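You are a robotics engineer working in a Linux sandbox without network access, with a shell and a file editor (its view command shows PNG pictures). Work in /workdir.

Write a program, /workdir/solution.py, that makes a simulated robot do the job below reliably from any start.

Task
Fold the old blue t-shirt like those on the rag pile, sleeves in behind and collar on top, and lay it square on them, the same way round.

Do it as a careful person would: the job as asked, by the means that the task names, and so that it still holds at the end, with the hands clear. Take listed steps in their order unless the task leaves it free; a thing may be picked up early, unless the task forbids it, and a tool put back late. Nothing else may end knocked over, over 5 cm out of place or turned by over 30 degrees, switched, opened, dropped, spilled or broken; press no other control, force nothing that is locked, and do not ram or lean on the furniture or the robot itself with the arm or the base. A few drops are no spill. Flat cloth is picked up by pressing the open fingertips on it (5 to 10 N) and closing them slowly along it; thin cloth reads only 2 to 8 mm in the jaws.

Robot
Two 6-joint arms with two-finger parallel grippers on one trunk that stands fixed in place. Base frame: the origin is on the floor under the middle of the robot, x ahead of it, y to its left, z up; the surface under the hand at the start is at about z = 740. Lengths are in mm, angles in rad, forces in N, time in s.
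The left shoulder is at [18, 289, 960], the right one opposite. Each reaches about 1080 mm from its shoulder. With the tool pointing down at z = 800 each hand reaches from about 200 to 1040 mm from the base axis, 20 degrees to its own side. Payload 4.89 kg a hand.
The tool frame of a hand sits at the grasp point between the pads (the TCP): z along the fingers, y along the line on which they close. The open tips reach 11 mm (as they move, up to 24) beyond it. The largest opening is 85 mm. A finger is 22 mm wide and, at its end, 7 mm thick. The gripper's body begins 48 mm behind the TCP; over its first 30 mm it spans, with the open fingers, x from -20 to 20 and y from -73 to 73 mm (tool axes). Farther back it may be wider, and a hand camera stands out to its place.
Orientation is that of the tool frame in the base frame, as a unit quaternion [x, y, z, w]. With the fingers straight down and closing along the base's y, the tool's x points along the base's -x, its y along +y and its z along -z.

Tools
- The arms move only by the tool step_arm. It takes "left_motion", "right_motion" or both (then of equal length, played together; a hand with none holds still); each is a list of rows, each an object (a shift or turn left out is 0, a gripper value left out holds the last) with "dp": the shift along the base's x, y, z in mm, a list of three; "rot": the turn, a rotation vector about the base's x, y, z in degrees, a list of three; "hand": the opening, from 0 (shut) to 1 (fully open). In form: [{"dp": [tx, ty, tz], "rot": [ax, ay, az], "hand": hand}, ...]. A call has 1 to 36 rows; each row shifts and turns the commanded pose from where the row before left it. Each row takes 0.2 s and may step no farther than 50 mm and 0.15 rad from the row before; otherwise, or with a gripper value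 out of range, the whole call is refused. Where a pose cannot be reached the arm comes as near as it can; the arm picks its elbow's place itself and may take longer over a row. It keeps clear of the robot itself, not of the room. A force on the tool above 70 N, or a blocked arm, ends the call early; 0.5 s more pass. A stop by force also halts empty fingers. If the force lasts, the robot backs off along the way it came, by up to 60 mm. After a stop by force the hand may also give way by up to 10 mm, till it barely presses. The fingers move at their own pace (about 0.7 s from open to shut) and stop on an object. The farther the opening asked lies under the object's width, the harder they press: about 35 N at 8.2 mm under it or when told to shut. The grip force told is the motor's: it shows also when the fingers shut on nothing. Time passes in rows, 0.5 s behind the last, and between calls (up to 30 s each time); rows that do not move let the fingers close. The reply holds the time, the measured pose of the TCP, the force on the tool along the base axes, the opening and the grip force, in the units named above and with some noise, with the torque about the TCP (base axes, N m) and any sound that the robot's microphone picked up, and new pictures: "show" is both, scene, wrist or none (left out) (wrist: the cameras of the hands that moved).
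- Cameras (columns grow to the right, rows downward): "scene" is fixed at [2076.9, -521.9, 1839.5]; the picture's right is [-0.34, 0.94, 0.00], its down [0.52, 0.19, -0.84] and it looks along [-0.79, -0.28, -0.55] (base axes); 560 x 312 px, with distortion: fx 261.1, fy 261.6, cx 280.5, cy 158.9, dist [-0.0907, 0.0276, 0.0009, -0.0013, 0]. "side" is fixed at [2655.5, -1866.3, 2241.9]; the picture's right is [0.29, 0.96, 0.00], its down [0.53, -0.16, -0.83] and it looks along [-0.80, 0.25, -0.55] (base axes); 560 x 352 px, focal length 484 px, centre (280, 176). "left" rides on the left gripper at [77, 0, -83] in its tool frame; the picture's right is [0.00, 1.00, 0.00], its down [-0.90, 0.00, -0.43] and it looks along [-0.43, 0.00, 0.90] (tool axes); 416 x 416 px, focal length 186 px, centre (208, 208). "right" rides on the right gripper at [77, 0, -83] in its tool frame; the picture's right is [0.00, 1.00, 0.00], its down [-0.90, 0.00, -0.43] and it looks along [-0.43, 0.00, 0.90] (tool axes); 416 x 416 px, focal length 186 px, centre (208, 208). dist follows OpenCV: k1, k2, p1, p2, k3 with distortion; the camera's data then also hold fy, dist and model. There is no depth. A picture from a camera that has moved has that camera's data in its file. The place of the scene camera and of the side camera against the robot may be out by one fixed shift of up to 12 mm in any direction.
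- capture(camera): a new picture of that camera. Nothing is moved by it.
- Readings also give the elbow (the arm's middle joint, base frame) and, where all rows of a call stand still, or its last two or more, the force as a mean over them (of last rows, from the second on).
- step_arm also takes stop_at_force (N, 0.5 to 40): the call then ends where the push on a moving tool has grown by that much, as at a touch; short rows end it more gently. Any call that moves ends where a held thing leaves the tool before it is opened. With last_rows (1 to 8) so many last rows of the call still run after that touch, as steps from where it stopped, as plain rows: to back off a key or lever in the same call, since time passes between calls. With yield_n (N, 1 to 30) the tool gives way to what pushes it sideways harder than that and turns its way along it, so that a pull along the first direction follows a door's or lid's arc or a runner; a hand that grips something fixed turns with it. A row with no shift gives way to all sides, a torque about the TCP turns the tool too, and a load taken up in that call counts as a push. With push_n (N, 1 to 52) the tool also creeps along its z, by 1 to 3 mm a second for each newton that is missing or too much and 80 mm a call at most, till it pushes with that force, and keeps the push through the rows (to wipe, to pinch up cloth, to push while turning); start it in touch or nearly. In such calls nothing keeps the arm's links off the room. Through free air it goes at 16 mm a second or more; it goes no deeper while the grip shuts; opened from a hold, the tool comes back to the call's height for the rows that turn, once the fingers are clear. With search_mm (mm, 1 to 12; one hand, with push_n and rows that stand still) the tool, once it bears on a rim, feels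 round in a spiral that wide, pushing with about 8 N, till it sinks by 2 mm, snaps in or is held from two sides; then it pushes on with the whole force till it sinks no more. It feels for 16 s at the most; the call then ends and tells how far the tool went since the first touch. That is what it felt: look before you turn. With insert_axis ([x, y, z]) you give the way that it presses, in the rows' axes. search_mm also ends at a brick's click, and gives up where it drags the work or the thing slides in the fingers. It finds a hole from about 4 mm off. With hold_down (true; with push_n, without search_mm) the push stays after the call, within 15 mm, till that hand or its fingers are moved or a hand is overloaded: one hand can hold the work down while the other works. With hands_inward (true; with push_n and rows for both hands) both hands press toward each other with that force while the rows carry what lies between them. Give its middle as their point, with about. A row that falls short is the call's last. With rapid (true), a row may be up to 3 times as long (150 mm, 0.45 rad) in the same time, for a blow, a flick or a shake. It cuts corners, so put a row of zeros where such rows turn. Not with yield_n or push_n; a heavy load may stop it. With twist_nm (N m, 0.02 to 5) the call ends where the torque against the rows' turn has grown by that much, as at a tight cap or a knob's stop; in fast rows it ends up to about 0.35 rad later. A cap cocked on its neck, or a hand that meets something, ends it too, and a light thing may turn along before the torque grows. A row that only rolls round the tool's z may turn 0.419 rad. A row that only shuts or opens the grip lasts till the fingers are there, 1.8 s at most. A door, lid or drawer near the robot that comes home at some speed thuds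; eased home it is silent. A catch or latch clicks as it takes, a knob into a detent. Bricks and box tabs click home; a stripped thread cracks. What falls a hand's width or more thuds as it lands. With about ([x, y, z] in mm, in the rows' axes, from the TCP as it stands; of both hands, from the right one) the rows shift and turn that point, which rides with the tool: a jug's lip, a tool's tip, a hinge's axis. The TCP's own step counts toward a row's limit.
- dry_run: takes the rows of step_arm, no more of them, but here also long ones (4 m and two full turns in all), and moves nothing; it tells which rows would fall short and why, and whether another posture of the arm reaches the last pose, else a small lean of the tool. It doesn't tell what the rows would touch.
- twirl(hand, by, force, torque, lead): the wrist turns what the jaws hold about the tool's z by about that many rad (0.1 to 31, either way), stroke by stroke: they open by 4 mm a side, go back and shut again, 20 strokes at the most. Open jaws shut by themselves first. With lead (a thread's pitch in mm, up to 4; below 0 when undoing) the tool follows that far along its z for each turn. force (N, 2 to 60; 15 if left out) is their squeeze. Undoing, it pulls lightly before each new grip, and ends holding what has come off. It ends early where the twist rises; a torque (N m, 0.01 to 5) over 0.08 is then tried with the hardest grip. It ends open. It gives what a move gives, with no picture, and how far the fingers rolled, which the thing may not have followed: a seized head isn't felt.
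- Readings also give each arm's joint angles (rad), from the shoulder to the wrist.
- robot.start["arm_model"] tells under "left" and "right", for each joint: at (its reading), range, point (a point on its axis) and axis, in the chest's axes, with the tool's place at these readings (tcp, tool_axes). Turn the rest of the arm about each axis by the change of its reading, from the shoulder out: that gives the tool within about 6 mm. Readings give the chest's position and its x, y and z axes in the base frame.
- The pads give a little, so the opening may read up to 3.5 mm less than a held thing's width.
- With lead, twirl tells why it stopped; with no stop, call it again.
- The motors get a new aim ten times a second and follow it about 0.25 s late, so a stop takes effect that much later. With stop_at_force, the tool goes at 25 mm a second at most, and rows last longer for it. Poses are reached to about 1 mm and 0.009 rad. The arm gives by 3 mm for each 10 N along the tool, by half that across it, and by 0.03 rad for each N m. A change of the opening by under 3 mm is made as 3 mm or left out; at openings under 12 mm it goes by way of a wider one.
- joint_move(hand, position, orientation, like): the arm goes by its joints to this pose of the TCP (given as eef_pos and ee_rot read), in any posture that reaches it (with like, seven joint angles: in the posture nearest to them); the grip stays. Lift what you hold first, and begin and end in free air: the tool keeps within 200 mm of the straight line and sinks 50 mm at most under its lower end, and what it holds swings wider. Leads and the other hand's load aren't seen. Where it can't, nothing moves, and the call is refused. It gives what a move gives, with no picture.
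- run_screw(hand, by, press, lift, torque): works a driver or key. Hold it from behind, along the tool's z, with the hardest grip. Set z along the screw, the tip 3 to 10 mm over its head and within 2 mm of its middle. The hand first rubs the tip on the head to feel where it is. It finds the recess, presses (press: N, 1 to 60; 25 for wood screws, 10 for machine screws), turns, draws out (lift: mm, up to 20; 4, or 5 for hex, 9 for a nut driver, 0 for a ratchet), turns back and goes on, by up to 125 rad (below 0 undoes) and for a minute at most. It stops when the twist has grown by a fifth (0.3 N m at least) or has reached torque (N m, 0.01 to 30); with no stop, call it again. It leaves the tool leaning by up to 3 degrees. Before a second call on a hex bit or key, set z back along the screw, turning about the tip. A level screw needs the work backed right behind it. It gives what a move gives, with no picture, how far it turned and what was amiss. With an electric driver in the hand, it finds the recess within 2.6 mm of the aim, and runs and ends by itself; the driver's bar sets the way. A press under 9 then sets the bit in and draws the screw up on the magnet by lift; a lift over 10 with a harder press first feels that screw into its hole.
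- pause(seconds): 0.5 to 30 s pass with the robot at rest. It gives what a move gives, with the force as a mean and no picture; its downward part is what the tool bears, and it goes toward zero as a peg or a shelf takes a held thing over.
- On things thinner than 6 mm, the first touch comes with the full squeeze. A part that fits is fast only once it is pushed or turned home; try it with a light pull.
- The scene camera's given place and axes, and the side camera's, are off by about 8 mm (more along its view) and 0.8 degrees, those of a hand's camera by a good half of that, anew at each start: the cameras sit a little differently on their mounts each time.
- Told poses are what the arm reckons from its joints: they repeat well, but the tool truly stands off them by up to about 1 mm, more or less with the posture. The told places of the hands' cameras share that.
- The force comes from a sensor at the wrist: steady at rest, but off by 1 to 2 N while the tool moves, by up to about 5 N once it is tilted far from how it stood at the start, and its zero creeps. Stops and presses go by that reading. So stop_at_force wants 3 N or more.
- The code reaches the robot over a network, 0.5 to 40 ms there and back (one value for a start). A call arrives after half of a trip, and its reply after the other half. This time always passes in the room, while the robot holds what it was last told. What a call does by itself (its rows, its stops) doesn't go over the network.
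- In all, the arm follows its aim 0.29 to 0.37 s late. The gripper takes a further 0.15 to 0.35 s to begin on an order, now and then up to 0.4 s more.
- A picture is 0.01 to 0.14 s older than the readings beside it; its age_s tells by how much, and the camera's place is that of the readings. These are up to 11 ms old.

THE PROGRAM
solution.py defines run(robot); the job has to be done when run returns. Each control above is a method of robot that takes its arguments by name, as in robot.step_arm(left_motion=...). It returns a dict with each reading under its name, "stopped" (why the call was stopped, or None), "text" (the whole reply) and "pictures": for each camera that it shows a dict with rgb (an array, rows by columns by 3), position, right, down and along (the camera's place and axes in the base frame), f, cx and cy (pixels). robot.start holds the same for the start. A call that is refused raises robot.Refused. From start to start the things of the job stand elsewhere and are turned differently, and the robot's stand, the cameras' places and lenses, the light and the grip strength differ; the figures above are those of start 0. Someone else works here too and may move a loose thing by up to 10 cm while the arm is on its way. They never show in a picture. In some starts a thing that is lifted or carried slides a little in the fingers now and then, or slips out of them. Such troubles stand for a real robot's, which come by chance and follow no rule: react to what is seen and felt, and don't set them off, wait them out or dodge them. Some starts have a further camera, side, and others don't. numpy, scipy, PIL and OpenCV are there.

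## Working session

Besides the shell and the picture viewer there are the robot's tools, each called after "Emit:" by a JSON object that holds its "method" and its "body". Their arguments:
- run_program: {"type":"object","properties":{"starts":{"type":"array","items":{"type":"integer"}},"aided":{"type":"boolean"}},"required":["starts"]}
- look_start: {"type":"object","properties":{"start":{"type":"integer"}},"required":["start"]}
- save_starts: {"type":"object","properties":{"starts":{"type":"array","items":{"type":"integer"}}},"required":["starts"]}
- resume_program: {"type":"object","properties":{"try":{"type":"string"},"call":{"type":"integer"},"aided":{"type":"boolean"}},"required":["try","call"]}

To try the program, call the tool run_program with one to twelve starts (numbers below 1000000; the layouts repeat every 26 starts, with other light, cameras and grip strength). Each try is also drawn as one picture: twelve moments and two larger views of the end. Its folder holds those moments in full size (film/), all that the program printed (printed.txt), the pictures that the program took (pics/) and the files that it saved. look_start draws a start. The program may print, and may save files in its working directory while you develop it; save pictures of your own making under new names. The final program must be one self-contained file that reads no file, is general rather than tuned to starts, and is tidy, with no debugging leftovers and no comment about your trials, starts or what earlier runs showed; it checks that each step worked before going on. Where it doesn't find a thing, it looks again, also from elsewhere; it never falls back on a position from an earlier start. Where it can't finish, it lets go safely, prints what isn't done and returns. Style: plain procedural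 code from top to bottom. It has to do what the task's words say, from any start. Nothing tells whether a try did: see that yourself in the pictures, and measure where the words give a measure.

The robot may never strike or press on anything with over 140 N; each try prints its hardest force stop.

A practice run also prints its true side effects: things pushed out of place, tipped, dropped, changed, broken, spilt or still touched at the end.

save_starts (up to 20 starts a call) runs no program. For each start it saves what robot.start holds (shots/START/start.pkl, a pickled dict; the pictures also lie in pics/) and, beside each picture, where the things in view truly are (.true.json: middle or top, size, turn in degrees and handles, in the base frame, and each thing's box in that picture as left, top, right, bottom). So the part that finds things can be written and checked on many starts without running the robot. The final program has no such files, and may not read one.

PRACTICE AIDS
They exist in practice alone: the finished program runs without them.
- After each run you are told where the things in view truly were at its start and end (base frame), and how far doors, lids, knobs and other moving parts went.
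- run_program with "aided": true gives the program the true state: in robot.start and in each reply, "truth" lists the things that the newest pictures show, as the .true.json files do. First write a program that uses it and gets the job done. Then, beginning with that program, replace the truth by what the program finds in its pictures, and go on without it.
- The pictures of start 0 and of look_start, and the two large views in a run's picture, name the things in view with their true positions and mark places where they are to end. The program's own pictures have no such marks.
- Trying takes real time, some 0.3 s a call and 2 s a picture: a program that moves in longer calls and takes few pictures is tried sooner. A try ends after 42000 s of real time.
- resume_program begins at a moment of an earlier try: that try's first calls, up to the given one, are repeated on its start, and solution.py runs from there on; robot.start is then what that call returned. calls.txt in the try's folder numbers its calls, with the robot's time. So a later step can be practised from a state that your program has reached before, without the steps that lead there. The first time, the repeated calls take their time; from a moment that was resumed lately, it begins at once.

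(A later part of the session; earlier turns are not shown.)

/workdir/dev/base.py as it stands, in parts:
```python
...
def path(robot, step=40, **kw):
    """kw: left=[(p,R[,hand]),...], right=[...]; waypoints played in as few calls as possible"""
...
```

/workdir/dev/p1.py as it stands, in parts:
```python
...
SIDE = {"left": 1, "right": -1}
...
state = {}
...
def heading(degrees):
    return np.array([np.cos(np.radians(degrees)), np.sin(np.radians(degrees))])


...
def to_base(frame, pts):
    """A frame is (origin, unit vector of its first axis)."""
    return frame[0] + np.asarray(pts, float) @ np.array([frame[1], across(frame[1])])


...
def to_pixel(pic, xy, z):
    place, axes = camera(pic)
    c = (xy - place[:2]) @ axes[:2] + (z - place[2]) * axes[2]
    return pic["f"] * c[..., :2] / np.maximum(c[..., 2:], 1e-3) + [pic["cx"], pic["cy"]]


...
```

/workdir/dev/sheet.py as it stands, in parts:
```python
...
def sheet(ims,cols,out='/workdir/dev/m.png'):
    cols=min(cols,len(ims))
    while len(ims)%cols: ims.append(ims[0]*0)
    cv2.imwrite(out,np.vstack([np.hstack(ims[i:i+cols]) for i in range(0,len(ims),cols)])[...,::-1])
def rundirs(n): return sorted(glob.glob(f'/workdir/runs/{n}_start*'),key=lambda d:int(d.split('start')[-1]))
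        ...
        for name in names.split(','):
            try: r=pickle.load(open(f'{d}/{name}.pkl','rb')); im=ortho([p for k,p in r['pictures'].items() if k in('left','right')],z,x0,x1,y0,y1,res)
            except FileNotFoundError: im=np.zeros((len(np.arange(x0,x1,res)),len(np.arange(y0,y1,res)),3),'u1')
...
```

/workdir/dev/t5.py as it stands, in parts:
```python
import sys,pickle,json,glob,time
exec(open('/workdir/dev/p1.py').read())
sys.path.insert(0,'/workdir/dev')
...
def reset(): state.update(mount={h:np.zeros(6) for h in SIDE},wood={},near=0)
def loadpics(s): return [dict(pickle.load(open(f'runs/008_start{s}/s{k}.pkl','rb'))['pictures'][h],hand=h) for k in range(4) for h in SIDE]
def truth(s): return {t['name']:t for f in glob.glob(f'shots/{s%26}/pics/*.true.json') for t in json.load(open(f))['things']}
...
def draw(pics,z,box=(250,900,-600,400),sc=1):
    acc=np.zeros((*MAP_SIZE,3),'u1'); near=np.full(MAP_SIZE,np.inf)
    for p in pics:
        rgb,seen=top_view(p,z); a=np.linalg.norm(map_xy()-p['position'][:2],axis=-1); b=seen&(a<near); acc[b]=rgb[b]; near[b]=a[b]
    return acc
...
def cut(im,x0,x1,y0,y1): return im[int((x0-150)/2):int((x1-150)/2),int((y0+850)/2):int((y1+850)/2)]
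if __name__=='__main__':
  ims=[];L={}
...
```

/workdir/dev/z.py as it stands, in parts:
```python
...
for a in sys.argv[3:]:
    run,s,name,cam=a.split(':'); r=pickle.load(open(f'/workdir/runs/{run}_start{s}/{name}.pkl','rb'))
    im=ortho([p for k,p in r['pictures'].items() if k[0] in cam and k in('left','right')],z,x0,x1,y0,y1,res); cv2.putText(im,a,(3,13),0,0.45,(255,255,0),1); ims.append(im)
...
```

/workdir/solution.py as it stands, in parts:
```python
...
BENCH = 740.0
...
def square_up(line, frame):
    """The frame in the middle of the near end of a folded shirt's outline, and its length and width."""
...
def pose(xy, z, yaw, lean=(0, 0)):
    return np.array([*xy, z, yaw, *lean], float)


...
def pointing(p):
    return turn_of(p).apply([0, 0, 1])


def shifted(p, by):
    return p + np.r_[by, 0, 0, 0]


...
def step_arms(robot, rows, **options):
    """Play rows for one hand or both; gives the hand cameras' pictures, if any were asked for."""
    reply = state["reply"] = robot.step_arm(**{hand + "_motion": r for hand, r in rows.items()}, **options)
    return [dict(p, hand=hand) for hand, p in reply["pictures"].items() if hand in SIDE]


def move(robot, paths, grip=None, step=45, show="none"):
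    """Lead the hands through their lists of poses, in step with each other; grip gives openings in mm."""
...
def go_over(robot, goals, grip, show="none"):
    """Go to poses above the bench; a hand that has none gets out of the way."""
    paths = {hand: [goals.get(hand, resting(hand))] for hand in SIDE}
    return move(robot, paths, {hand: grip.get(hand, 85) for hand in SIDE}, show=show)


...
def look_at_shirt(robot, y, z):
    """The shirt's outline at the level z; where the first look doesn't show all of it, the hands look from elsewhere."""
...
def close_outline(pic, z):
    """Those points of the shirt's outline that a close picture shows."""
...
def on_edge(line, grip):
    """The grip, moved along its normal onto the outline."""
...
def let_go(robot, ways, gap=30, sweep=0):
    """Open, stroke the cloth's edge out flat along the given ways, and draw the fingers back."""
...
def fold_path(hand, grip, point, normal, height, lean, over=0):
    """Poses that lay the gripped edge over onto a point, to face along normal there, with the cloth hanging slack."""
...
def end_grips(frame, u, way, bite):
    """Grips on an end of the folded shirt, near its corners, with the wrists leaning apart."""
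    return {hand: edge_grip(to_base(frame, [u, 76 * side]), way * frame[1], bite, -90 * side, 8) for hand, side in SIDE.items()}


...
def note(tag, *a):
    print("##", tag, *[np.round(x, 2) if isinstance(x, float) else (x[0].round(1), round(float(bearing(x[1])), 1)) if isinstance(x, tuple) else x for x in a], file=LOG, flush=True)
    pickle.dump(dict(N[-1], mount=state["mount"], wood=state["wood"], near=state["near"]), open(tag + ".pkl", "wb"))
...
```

```bash
cd /workdir; grep -h "^##" runs/010_start{315,341,367,445}/log.txt; tail -n 22 runs/010_start445/log.txt | head -8 | cut -c1-220; grep -h "^16" runs/010_start{393,419}/log.txt | cut -c1-260; cat > dev/stages.py <<'E'
import sys; sys.path.insert(0,'/workdir/dev')
from t5 import *
from sheet import rundirs
def load(d,name):
    r=pickle.load(open(f'{d}/{name}.pkl','rb')); 
    if 'mount' not in r: q=pickle.load(open(f'{d}/pile.pkl','rb')); r.update({k:q[k] for k in('mount','wood','near')})
    state.update(mount=r['mount'],wood=r['wood'],near=r['near']); return r,[dict(p,hand=h) for h,p in r['pictures'].items() if h in SIDE]
def view(pics,z,frame,u0,u1,v0,v1,res):
    xy=to_base(frame,np.moveaxis(np.mgrid[u0:u1:res,v0:v1:res],0,-1)); out=np.zeros((*xy.shape[:2],3),'u1'); near=np.full(xy.shape[:2],np.inf)
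    for p in pics:
        u,v=np.moveaxis(to_pixel(p,xy,z).clip(-9,9999).astype('f4'),-1,0); seen=(u>0)&(u<415)&(v>0)&(v<232); a=np.linalg.norm(xy-p['position'][:2],axis=-1); b=seen&(a<near)
        im=cv2.remap(p['rgb'],u,v,cv2.INTER_CUBIC).astype('f4')*115/np.exp(state['wood'][p['hand']][1]+0.25); out[b]=im.clip(0,255)[b]; near[b]=a[b]
    return out
def tr(r): return {t['name']:t for t in (r['truth']['things'] if isinstance(r['truth'],dict) else r['truth'])} if 'truth' in r else {}
if __name__=='__main__':
    rows=[]; res=float(sys.argv[2]) if len(sys.argv)>2 else 1.5
    for d in rundirs(sys.argv[1]):
        if len(sys.argv)>3 and d.split('start')[-1] not in sys.argv[3].split(','): continue
        row=[]; H=len(np.arange(-30,510,res))
        for name,z,box in(('flat',743,(-30,510,-290,290)),('strip',748,(-30,510,-170,170)),('packet',755,(-30,510,-170,170)),('final',815,(-270,270,-190,190))):
            try:
                r,pics=load(d,name); l=[x for x in open(d+'/log.txt') if x.startswith('## '+('pile' if name=='final' else 'flat'))][0]
                import re; n=[float(x) for x in re.findall(r'-?\d+\.?\d*',l)]; fr=(np.array(n[:2]),heading(n[2])); im=view(pics,z,fr,*box,res)
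                u0,v0=box[0],box[2]; hw=(122,107) if name=='final' else None
                if hw: cv2.rectangle(im,(int((-hw[1]-v0)/res),int((-hw[0]-u0)/res)),(int((hw[1]-v0)/res),int((hw[0]-u0)/res)),(255,80,80),1)
                cv2.putText(im,f"top{tr(r).get('blue t-shirt',{}).get('top_z','')}",(3,H-5),0,0.45,(255,255,0),1)
            except (FileNotFoundError,IndexError): im=np.zeros((H,len(np.arange(box[2],box[3],res)),3),'u1')
            row.append(im)
        im=np.hstack(row); cv2.putText(im,d.split('start')[-1],(3,13),0,0.5,(255,255,0),1); rows.append(im)
    sheet(rows,2 if len(rows)>3 else 1)
E
python3 dev/stages.py 010 1.3 341,367,445
```

```text
## pile (array([ 529.9, -405.7]), -2.5) 800.69 [1.  0.2 0.1 0.1] near 284.0 place (array([400.,  20.]), -2.0)
## flat (array([400.4,  14.8]), -2.4) 32.67
## pile (array([ 529.3, -407.5]), -2.8) 801.01 [1.  0.2 0.1 0.1] near 284.0 place (array([400.,  20.]), -2.0)
## flat (array([403.1,  21.1]), -2.8) 16.94
## strip (array([412.4,  22.1]), -3.2) 478.87 219.18
## packet (array([413.6,  25.4]), -4.5) 251.39 217.23
## final [-145.8 -136.6] [105.   91.5]
## pile (array([ 528.2, -407.1]), -2.2) 799.41 [1.  0.3 0.1 0.1] near 284.0 place (array([400.,  20.]), -2.0)
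## flat (array([399.9,  17.4]), -2.9) 19.5
## strip (array([403.5,  21.8]), -3.7) 488.32 216.64
## packet (array([405.8,  23.5]), -4.1) 247.32 221.5
## final [-197.4  -87.1] [129.5 262.8]
## pile (array([ 529.4, -407.4]), -2.5) 798.8 [1.  0.2 0.1 0.1] near 284.0 place (array([400.,  20.]), -2.0)
## flat (array([398.2,  22. ]), -2.9) 19.34
## strip (array([395.6,  37.3]), -4.6) 494.0 209.16
44 run/look_at_shirt t=99.9 real=943 l[620, 132, 1134] F-0.3 gap85.2 g0 r[620, -88, 1134] F0.2 gap84.9 g0 
## strip (array([395.6,  37.3]), -4.6) 494.0 209.16
45 fold_half/take t=102.6 real=947 l[887, 95, 888] F0.1 gap30.7 g0 r[872, -97, 887] F-0.6 gap31.3 g0 
46 fold_half/take t=104.6 real=959 l[874, 78, 770] F6.0 gap30.7 g1 r[871, -81, 770] F4.8 gap31.3 g0 
47 fold_half/take t=105.7 real=974 l[873, 79, 770] F6.6 gap30.7 g1 r[872, -81, 770] F5.7 gap31.3 g0 
48 fold_half/take t=107.5 real=1007 l[858, 79, 771] F5.7 gap1.9 g31 r[857, -79, 771] F4.9 gap1.6 g26 
49 fold_half/carry t=112.3 real=1085 l[408, 116, 782] F1.9 gap1.6 g31 r[395, -43, 782] F1.5 gap1.2 g24 
Traceback (most recent call last):
16 fold_side/take t=40.6 real=467 l[852, 162, 905] F1.3 gap27.0 g0 r[534, 261, 900] F-0.4 gap31.5 g0  left hand out of reach, approached as far as the arm can: row 13 (row 13: the arm would meet the other arm; short by 27.0 mm and 0.122 rad) right hand out of 
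16 fold_side/take t=39.7 real=605 l[855, 156, 905] F-0.5 gap27.6 g0 r[539, 257, 903] F-0.2 gap31.7 g0  left hand out of reach, approached as far as the arm can: row 12 (row 12: the arm would meet the other arm; short by 26.0 mm and 0.105 rad) right hand out of
```

View /workdir/dev/m.png

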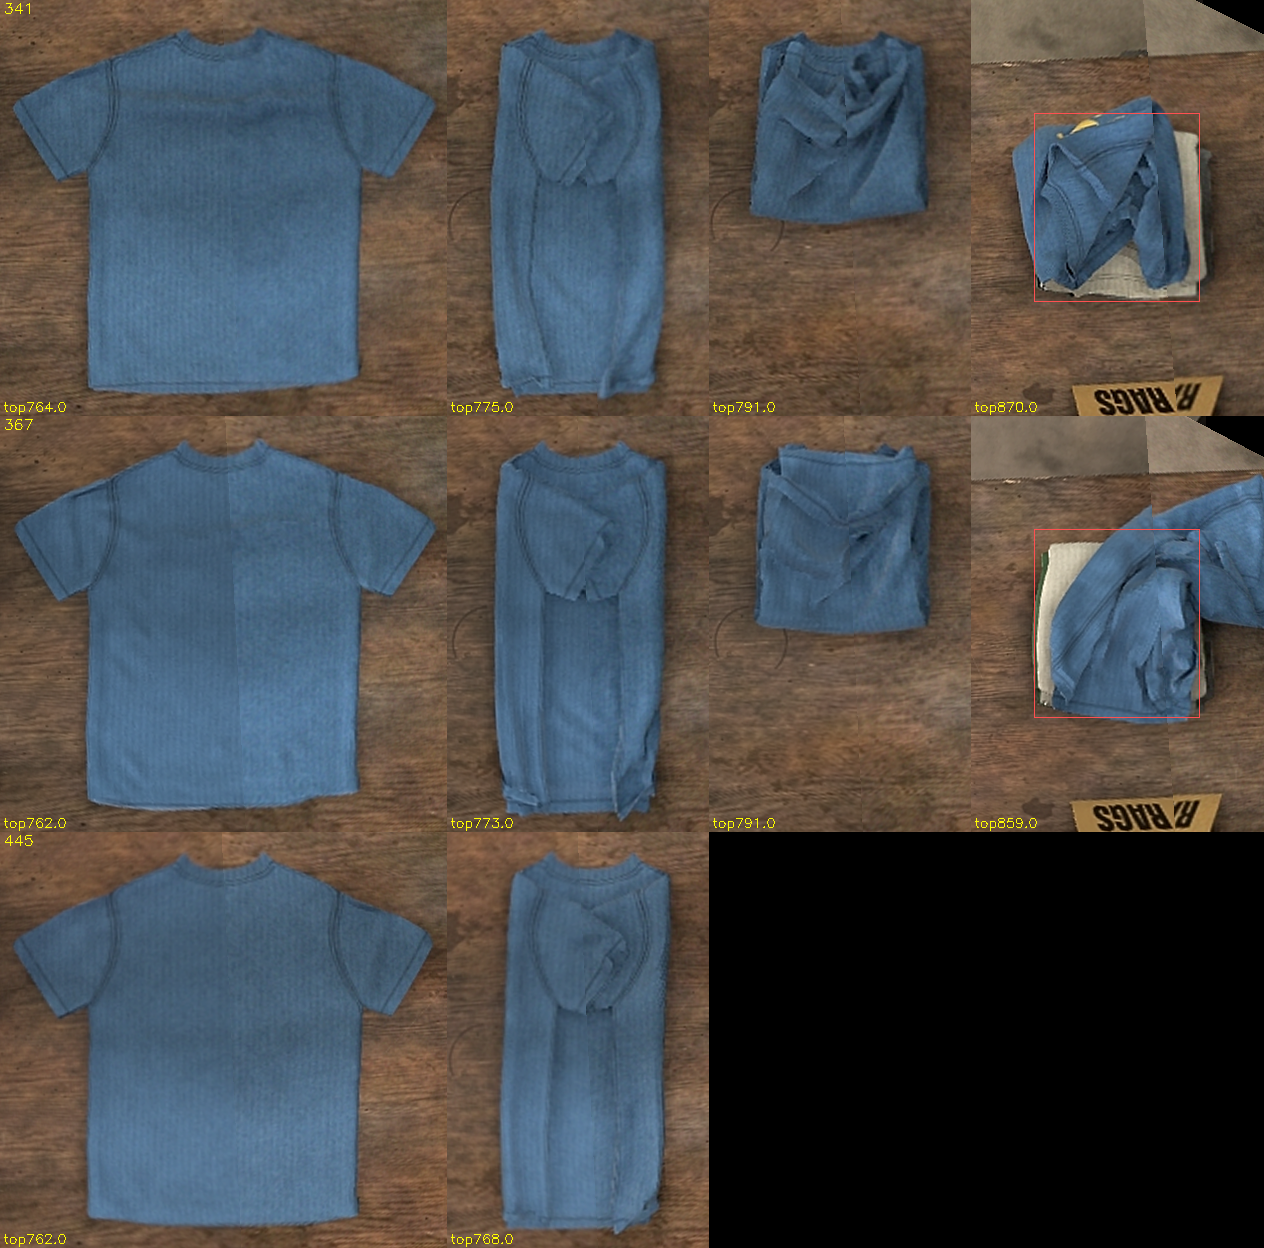

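```bash
cd /workdir; for s in 341 367 445; do echo $s; grep "/take" runs/010_start$s/log.txt | awk 'NR%4==3||NR%4==0' | sed 's/t=[0-9.]* real=[0-9]*//' | paste - - | cut -c1-250; done; ls runs/010_start367/pics | grep png | tail -22 | tr '\n' ' '
```

```text
341
9 spread/take  l[604, 81, 765] F7.7 gap36.8 g1 r[625, -108, 765] F6.4 gap37.1 g2 	10 spread/take  l[589, 71, 766] F6.4 gap3.5 g37 r[608, -101, 766] F5.6 gap3.5 g37 
18 fold_side/take  l[526, 283, 766] F7.4 gap30.7 g0 	19 fold_side/take  l[528, 268, 766] F7.2 gap2.3 g10 
25 fold_side/take  l[842, 160, 767] F5.7 gap27.5 g0 	26 fold_side/take  l[850, 150, 767] F4.1 gap3.2 g25 
32 fold_side/take  r[504, -248, 765] F7.3 gap31.6 g1 	33 fold_side/take  r[508, -233, 766] F7.2 gap2.0 g36 
39 fold_side/take  r[845, -147, 768] F5.5 gap27.3 g0 	40 fold_side/take  r[847, -134, 769] F4.6 gap4.3 g12 
47 fold_half/take  l[879, 76, 769] F5.7 gap31.6 g0 r[874, -84, 770] F5.7 gap31.3 g1 	48 fold_half/take  l[864, 77, 770] F5.7 gap1.7 g37 r[859, -83, 770] F3.9 gap2.9 g3 
55 turn_onto_pile/take  l[435, 103, 769] F5.8 gap37.7 g0 r[425, -55, 768] F4.0 gap37.7 g1 	56 turn_onto_pile/take  l[453, 101, 771] F6.3 gap2.3 g11 r[442, -56, 770] F5.9 gap2.9 g15 
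367
9 spread/take  l[603, 84, 765] F6.7 gap37.1 g1 r[625, -105, 765] F6.8 gap37.1 g1 	10 spread/take  l[589, 74, 766] F6.1 gap3.5 g24 r[609, -99, 766] F6.3 gap3.1 g38 
18 fold_side/take  l[529, 282, 766] F3.9 gap25.2 g0 	19 fold_side/take  l[531, 269, 767] F3.4 gap1.8 g38 
25 fold_side/take  l[830, 151, 768] F6.9 gap20.3 g0 	26 fold_side/take  l[837, 144, 768] F4.8 gap2.1 g37 
32 fold_side/take  r[506, -254, 767] F3.6 gap24.5 g0 	33 fold_side/take  r[509, -242, 767] F1.3 gap2.1 g32 
39 fold_side/take  r[814, -162, 767] F6.3 gap20.6 g0 	40 fold_side/take  r[819, -154, 768] F5.1 gap3.5 g8 
47 fold_half/take  l[884, 71, 768] F4.4 gap25.2 g0 r[878, -89, 768] F5.6 gap25.5 g0 	48 fold_half/take  l[872, 71, 768] F3.2 gap2.8 g7 r[866, -88, 768] F4.1 gap2.4 g26 
55 turn_onto_pile/take  l[429, 102, 770] F6.1 gap31.5 g0 r[414, -57, 769] F6.5 gap31.1 g0 	56 turn_onto_pile/take  l[443, 100, 770] F7.8 gap3.5 g26 r[430, -58, 770] F5.2 gap3.1 g24 
445
9 spread/take  l[606, 81, 765] F6.8 gap37.5 g0 r[626, -104, 765] F6.7 gap36.9 g1 	10 spread/take  l[591, 71, 766] F6.0 gap3.7 g10 r[609, -98, 766] F6.9 gap4.0 g13 
18 fold_side/take  l[526, 279, 765] F6.8 gap31.3 g0 	19 fold_side/take  l[528, 264, 766] F4.6 gap2.5 g31 
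25 fold_side/take  l[834, 165, 767] F4.8 gap27.6 g0 	26 fold_side/take  l[840, 154, 768] F4.0 gap2.5 g9 
32 fold_side/take  r[506, -247, 765] F8.2 gap31.3 g0 	33 fold_side/take  r[509, -232, 766] F4.6 gap2.8 g7 
39 fold_side/take  r[812, -157, 766] F5.8 gap27.6 g1 	40 fold_side/take  r[817, -145, 767] F4.4 gap2.8 g41 
47 fold_half/take  l[873, 79, 770] F6.6 gap30.7 g1 r[872, -81, 770] F5.7 gap31.3 g0 	48 fold_half/take  l[858, 79, 771] F5.7 gap1.9 g31 r[857, -79, 771] F4.9 gap1.6 g26 
009_left.png 009_right.png 020_left.png 020_right.png 021_left.png 021_right.png 030_left.png 030_right.png 040_left.png 040_right.png 049_left.png 049_right.png 058_left.png 058_right.png 060_left.png 060_right.png 069_left.png 069_right.png 070_left.png 070_right.png 081_left.png 081_right.png 
```

```bash
cd /workdir; cat > dev/raw.py <<'E'
import sys,pickle,cv2,numpy as np
sys.path.insert(0,'/workdir/dev')
from sheet import sheet
# raw.py cols scale r0,r1,c0,c1 run:start:name:cams ...
sc=float(sys.argv[2]); r0,r1,c0,c1=map(int,sys.argv[3].split(',')); ims=[]
for a in sys.argv[4:]:
    run,s,name,cam=a.split(':'); r=pickle.load(open(f'/workdir/runs/{run}_start{s}/{name}.pkl','rb'))
    for k,p in r['pictures'].items():
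        if k[0] in cam and k in('left','right'):
            im=p['rgb'][r0:r1,c0:c1]; im=cv2.resize(np.clip(im*(100/im.mean()),0,255).astype('u1'),None,fx=sc,fy=sc,interpolation=cv2.INTER_CUBIC); cv2.putText(im,f'{s}:{name}:{k[0]}',(3,13),0,0.45,(255,255,0),1); ims.append(im)
sheet(ims,int(sys.argv[1]))
E
python3 dev/raw.py 4 1.3 0,260,60,340 010:341:c045:lr 010:445:c045:lr 010:341:c055:lr 010:367:c055:lr 010:315:c016:l 010:445:c030:r 010:445:c037:r 010:445:c023:l 2>&1 | tail -1; ls runs/010_start341/c*
```

```text
FileNotFoundError: [Errno 2] No such file or directory: '/workdir/runs/010_start341/c055.pkl'
runs/010_start341/c001.pkl
runs/010_start341/c002.pkl
runs/010_start341/c003.pkl
runs/010_start341/c004.pkl
runs/010_start341/c005.pkl
runs/010_start341/c006.pkl
runs/010_start341/c007.pkl
runs/010_start341/c015.pkl
runs/010_start341/c016.pkl
runs/010_start341/c023.pkl
runs/010_start341/c030.pkl
runs/010_start341/c037.pkl
runs/010_start341/c044.pkl
runs/010_start341/c045.pkl
runs/010_start341/c052.pkl
runs/010_start341/c053.pkl
runs/010_start341/c061.pkl
runs/010_start341/calls.txt
```

```bash
cd /workdir; python3 dev/raw.py 4 1.3 0,260,60,340 010:341:c045:lr 010:445:c045:lr 010:341:c053:lr 010:367:c053:lr 010:315:c016:l 010:445:c030:r 010:445:c037:r 010:445:c023:l; cp dev/m.png dev/m2.png;  python3 dev/raw.py 3 3.2 110,240,135,285 010:341:c045:l 010:445:c045:lr 010:367:c045:lr 010:445:c023:l
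```

```text
(no output)
```

View /workdir/dev/m2.png

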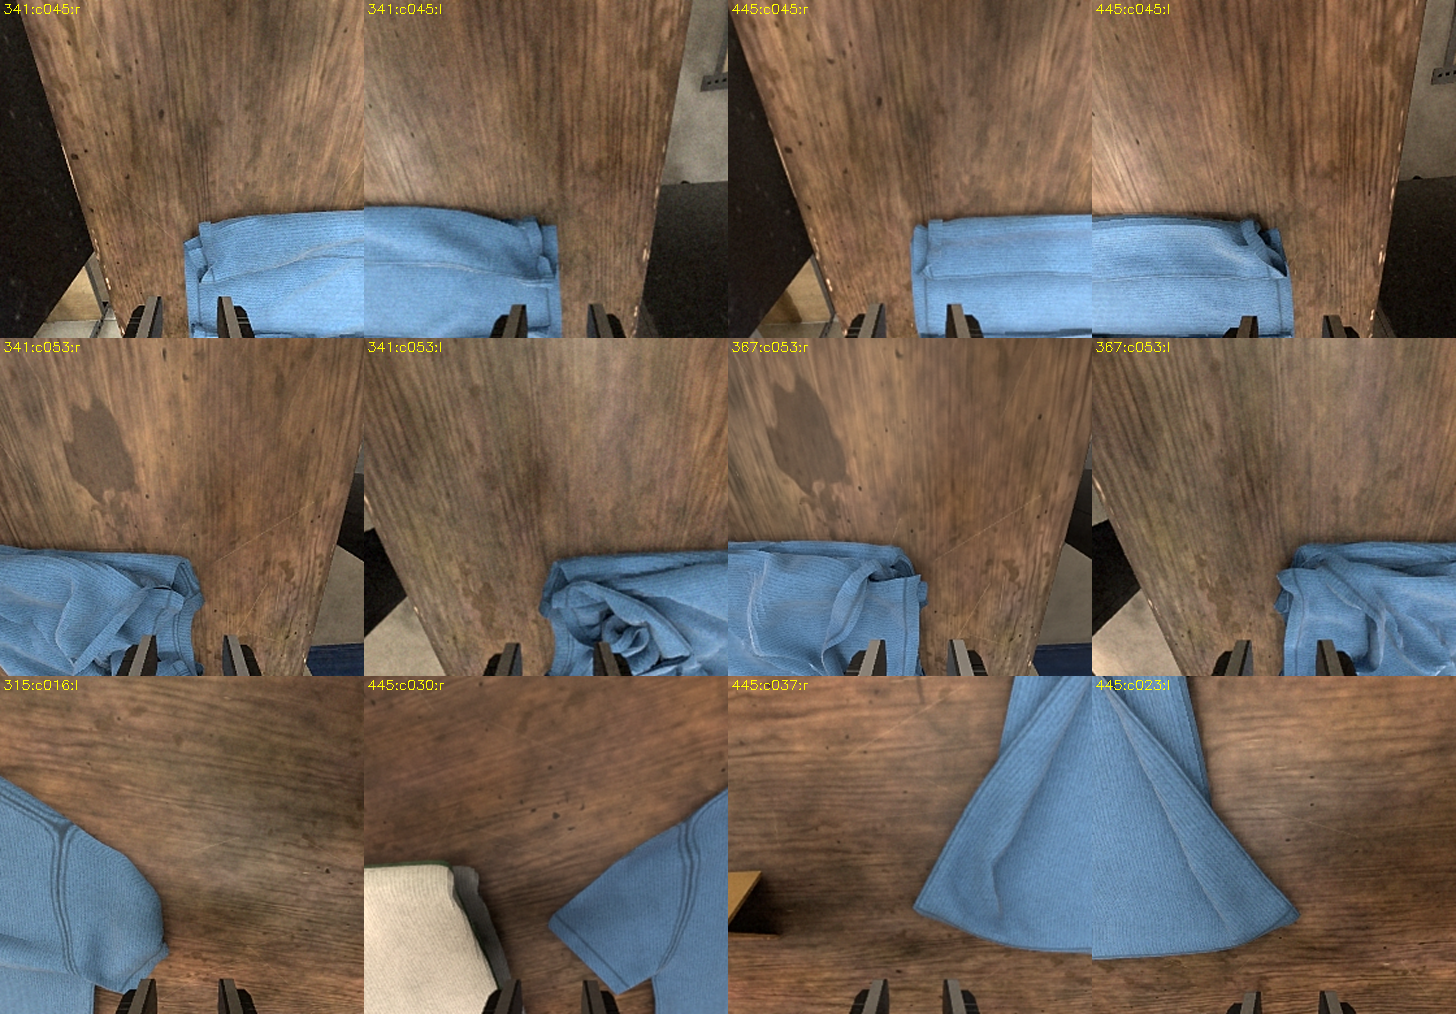

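View /workdir/dev/m.png

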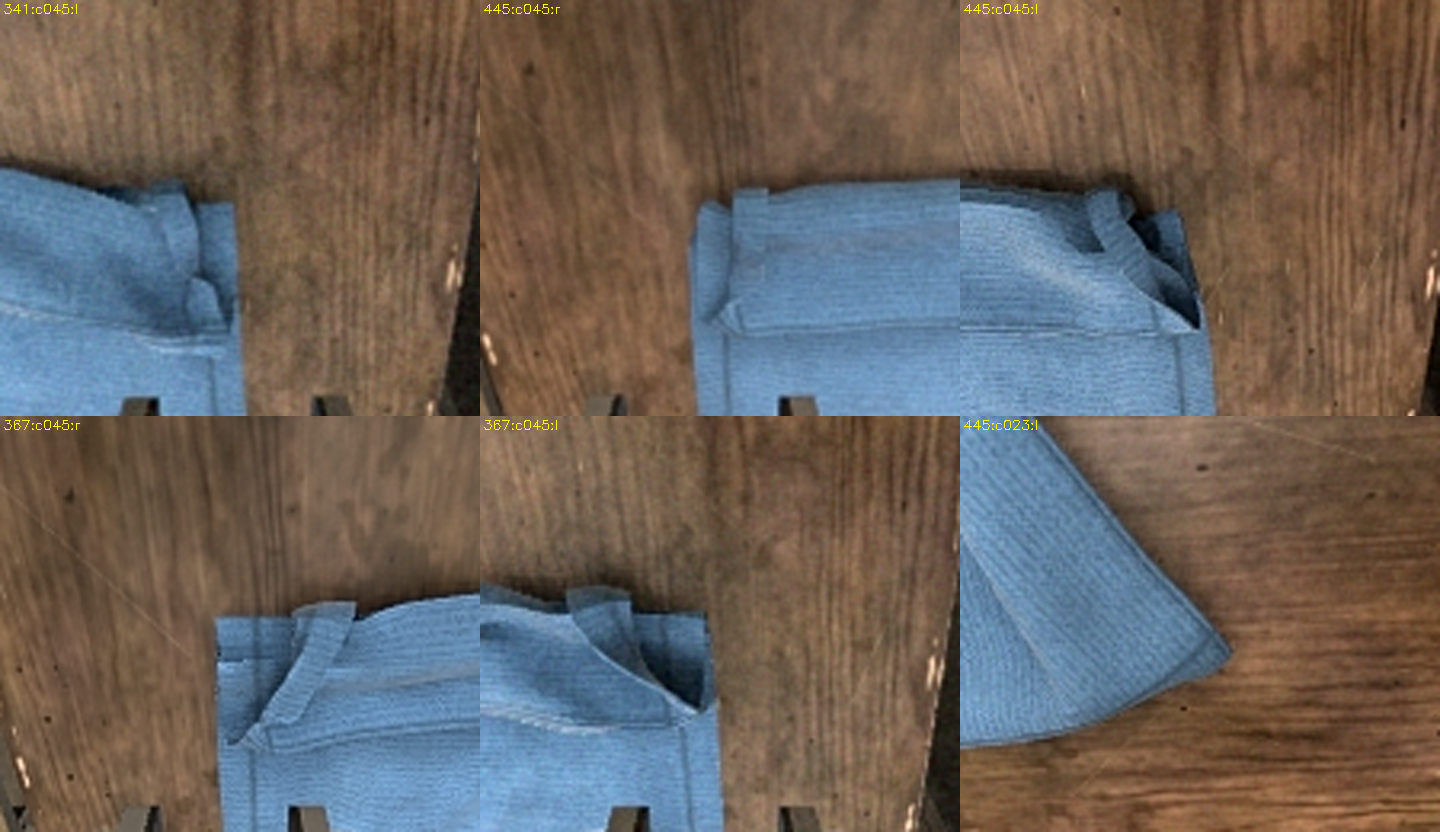

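```bash
cd /workdir; cat > dev/rs.py <<'E'
# rs.py run start name expfile : solution.py that resumes with the calibration of that try
import sys,pickle,subprocess
run,s,name,exp=sys.argv[1:5]
r=pickle.load(open(f'/workdir/runs/{run}_start{s}/{name}.pkl','rb'))
src=''.join(open(f'/workdir/dev/{f}.py').read() for f in('p1','p2','hook'))
src+=f"""
def variant(s): return {{}}
def resume(robot):
    state.update(reply=robot.start, near={float(r['near'])}, mount={{h: np.array(v) for h, v in { {h:v.tolist() for h,v in r['mount'].items()} }.items()}}, wood={{h: np.array(v, np.float32) for h, v in { {h:v.tolist() for h,v in r['wood'].items()} }.items()}})
    N[1:] = [robot.start]
    return [dict(p, hand=h) for h, p in robot.start["pictures"].items() if h in SIDE]
"""+open(exp).read()
compile(src,'s','exec'); open('/workdir/solution.py','w').write(src)
E
cat > dev/x0.py <<'E'
def xpose(g, height=0, closed=0):
    n = g["normal"]; t = g["tilt"]
    mid = g["point"] + n * (g["outer"] - g["gap"] / 2)
    z = BENCH + 4 + 11 * abs(np.sin(np.radians(g["lean"]))) + (g["gap"] / 2 + 7) * np.sin(np.radians(t)) + g.get("up", 0)
    p = pose(mid, z, g["yaw"], g["lean"] * heading(g["yaw"]) - t * n)
    return shifted(p, -height * pointing(p))
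def xtake(robot, grips, z, force=10, rows=5):
    pics = go_over(robot, {h: xpose(g, 120) for h, g in grips.items()}, {h: g["gap"] for h, g in grips.items()}, "wrist")
    for pic in pics:
        if pic["hand"] in grips: grips[pic["hand"]] = on_edge(close_outline(pic, z), grips[pic["hand"]])
    move(robot, {h: [xpose(g, 45), xpose(g)] for h, g in grips.items()}, step=30)
    step_arms(robot, {h: [{}, {}, {}] for h in grips}, push_n=force, show="wrist")
    step_arms(robot, {h: [{"dp": [*(-g["normal"] * g["gap"] * (g["share"] - 0.5) / rows), g.get("dz", 1.2) / rows], "hand": g["gap"] / 85 * (1 - k / rows)} for k in range(1, rows + 1)] + [{}, {}] for h, g in grips.items()}, show="wrist")
    for g in grips.values(): g["bite"] = g["gap"] - g["outer"]
    return grips
def holds(hand): return True
def xhalf(robot, frame, length, spec, force=10, rows=5, sweep=30, lean=30, short=0):
    grips = {h: dict(g, **spec[h]) for h, g in end_grips(frame, length, 1, 24).items()}
    grips = xtake(robot, grips, BENCH + 4, force, rows)
    paths = {h: fold_path(h, grips[h], to_base(frame, [short, 76 * s]), -frame[1], 20, lean) for h, s in SIDE.items()}
    move(robot, {h: p[:2] for h, p in paths.items()}, {h: 0 for h in SIDE}, 35, "wrist")
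    move(robot, {h: p[2:] for h, p in paths.items()}, {h: 0 for h in SIDE}, 35, "wrist")
    let_go(robot, {h: -frame[1] for h in SIDE}, 36, sweep)
    frame, length, width = square_up(look_at_shirt(robot, frame[0][1], BENCH + 10), frame)
    note("packet", frame, length, width)
    return frame, length
E
cat dev/x0.py > dev/x.py; cat >> dev/x.py <<'E'
def _run(robot):
    resume(robot); frame=(np.array([395.6,37.3]),heading(-4.6))
    xhalf(robot,frame,486,dict(left=dict(outer=-12,gap=42,share=0.5,tilt=0),right=dict(outer=7,gap=48,share=1,tilt=10,dz=-2)))
E
python3 dev/rs.py 010 445 strip dev/x.py; sed -n 43,46p runs/010_start445/calls.txt
```

```text
43 96.3 s step_arm
44 99.9 s step_arm
45 102.6 s step_arm
46 104.6 s step_arm
```

Emit:
{"method": "resume_program", "body": {"try": "010_start445", "call": 44, "aided": true}}

```text
start 445: the program ran to its end; ended at 119 s after 9 calls; force stops 0; side effects: none; picture: runs/011_start445/film.png
truly, at the start (base frame, mm): blue t-shirt middle [493.0, -52.0, 753.0], its own corners (two of the hem, then the upper outer ends) [[459.0, 84.0, 742.0], [445.0, -88.0, 741.0], [597.0, -201.0, 741.0], [554.0, 169.0, 742.0]], the middle of its top edge [645.0, -21.0, 758.0], 44% lying open; folded white t-shirt middle [530.0, -405.0, 792.0], turned -94.0 degrees; folded green t-shirt middle [532.0, -414.0, 771.0], turned -93.0 degrees; folded grey t-shirt middle [538.0, -410.0, 750.0], turned -95.0 degrees; cardboard sign middle [815.0, -385.0, 772.0], turned -90.0 degrees
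truly, at the end (base frame, mm): blue t-shirt middle [527.0, 29.0, 752.0], its own corners (two of the hem, then the upper outer ends) [[394.0, 87.0, 759.0], [391.0, -14.0, 750.0], [512.0, 81.0, 749.0], [508.0, -6.0, 753.0]], the middle of its top edge [421.0, 41.0, 742.0], 27% lying open
```

```bash
cd /workdir; cat runs/011_start445/log.txt; ls runs/011_start445; cat dev/x.py
```

```text
{'tip_bite': 24, 'hem_bite': 20, 'side_lean': 40, 'side_sweep': 0, 'side_over': 20, 'half': 104, 'both': False, 'low': 13, 'half_bite': 24, 'half_lean': 45, 'half_sweep': 0, 'half_short': 0, 'end_bite': 30, 'end_sweep': 25, 'end_low': 16, 'end_drag': 30, 'spread_bite': 30}
1 xhalf/xtake t=102.6 real=648 l[855, 97, 888] F-0.1 gap41.9 g0 r[880, -98, 892] F0.1 gap48.7 g0 
2 xhalf/xtake t=104.5 real=655 l[847, 81, 769] F0.7 gap41.9 g0 r[866, -79, 774] F-0.1 gap48.7 g0 
3 xhalf/xtake t=105.8 real=671 l[847, 80, 767] F9.8 gap42.5 g2 r[866, -78, 767] F7.2 gap49.3 g1 
4 xhalf/xtake t=107.9 real=701 l[847, 79, 769] F11.5 gap7.8 g26 r[842, -76, 768] F10.7 gap4.0 g41 
5 _run/xhalf t=110.6 real=745 l[647, 96, 969] F0.4 gap7.1 g26 r[632, -60, 975] F0.6 gap4.0 g41 
6 _run/xhalf t=113.1 real=792 l[444, 113, 785] F1.6 gap7.1 g25 r[422, -45, 787] F0.7 gap4.0 g41 
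7 xhalf/let_go t=114.6 real=814 l[444, 114, 785] F1.5 gap36.0 g0 r[422, -45, 786] F0.6 gap36.0 g0 
8 xhalf/let_go t=116.7 real=833 l[394, 123, 890] F0.5 gap36.0 g0 r[378, -47, 894] F0.7 gap36.0 g0 
9 xhalf/look_at_shirt t=119.1 real=836 l[620, 148, 1133] F-0.1 gap85.2 g0 r[620, -73, 1133] F-0.1 gap85.2 g0 
## packet (array([388.6,  43.7]), -5.6) 249.92 212.97
c001.pkl
c003.pkl
c004.pkl
c005.pkl
c006.pkl
c009.pkl
calls.txt
film
film.png
log.txt
packet.pkl
pics
printed.txt
solution.py
def xpose(g, height=0, closed=0):
    n = g["normal"]; t = g["tilt"]
    mid = g["point"] + n * (g["outer"] - g["gap"] / 2)
    z = BENCH + 4 + 11 * abs(np.sin(np.radians(g["lean"]))) + (g["gap"] / 2 + 7) * np.sin(np.radians(t)) + g.get("up", 0)
    p = pose(mid, z, g["yaw"], g["lean"] * heading(g["yaw"]) - t * n)
    return shifted(p, -height * pointing(p))
def xtake(robot, grips, z, force=10, rows=5):
    pics = go_over(robot, {h: xpose(g, 120) for h, g in grips.items()}, {h: g["gap"] for h, g in grips.items()}, "wrist")
    for pic in pics:
        if pic["hand"] in grips: grips[pic["hand"]] = on_edge(close_outline(pic, z), grips[pic["hand"]])
    move(robot, {h: [xpose(g, 45), xpose(g)] for h, g in grips.items()}, step=30)
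    step_arms(robot, {h: [{}, {}, {}] for h in grips}, push_n=force, show="wrist")
    step_arms(robot, {h: [{"dp": [*(-g["normal"] * g["gap"] * (g["share"] - 0.5) / rows), g.get("dz", 1.2) / rows], "hand": g["gap"] / 85 * (1 - k / rows)} for k in range(1, rows + 1)] + [{}, {}] for h, g in grips.items()}, show="wrist")
    for g in grips.values(): g["bite"] = g["gap"] - g["outer"]
    return grips
def holds(hand): return True
def xhalf(robot, frame, length, spec, force=10, rows=5, sweep=30, lean=30, short=0):
    grips = {h: dict(g, **spec[h]) for h, g in end_grips(frame, length, 1, 24).items()}
    grips = xtake(robot, grips, BENCH + 4, force, rows)
    paths = {h: fold_path(h, grips[h], to_base(frame, [short, 76 * s]), -frame[1], 20, lean) for h, s in SIDE.items()}
    move(robot, {h: p[:2] for h, p in paths.items()}, {h: 0 for h in SIDE}, 35, "wrist")
    move(robot, {h: p[2:] for h, p in paths.items()}, {h: 0 for h in SIDE}, 35, "wrist")
    let_go(robot, {h: -frame[1] for h in SIDE}, 36, sweep)
    frame, length, width = square_up(look_at_shirt(robot, frame[0][1], BENCH + 10), frame)
    note("packet", frame, length, width)
    return frame, length
def _run(robot):
    resume(robot); frame=(np.array([395.6,37.3]),heading(-4.6))
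    xhalf(robot,frame,486,dict(left=dict(outer=-12,gap=42,share=0.5,tilt=0),right=dict(outer=7,gap=48,share=1,tilt=10,dz=-2)))
```

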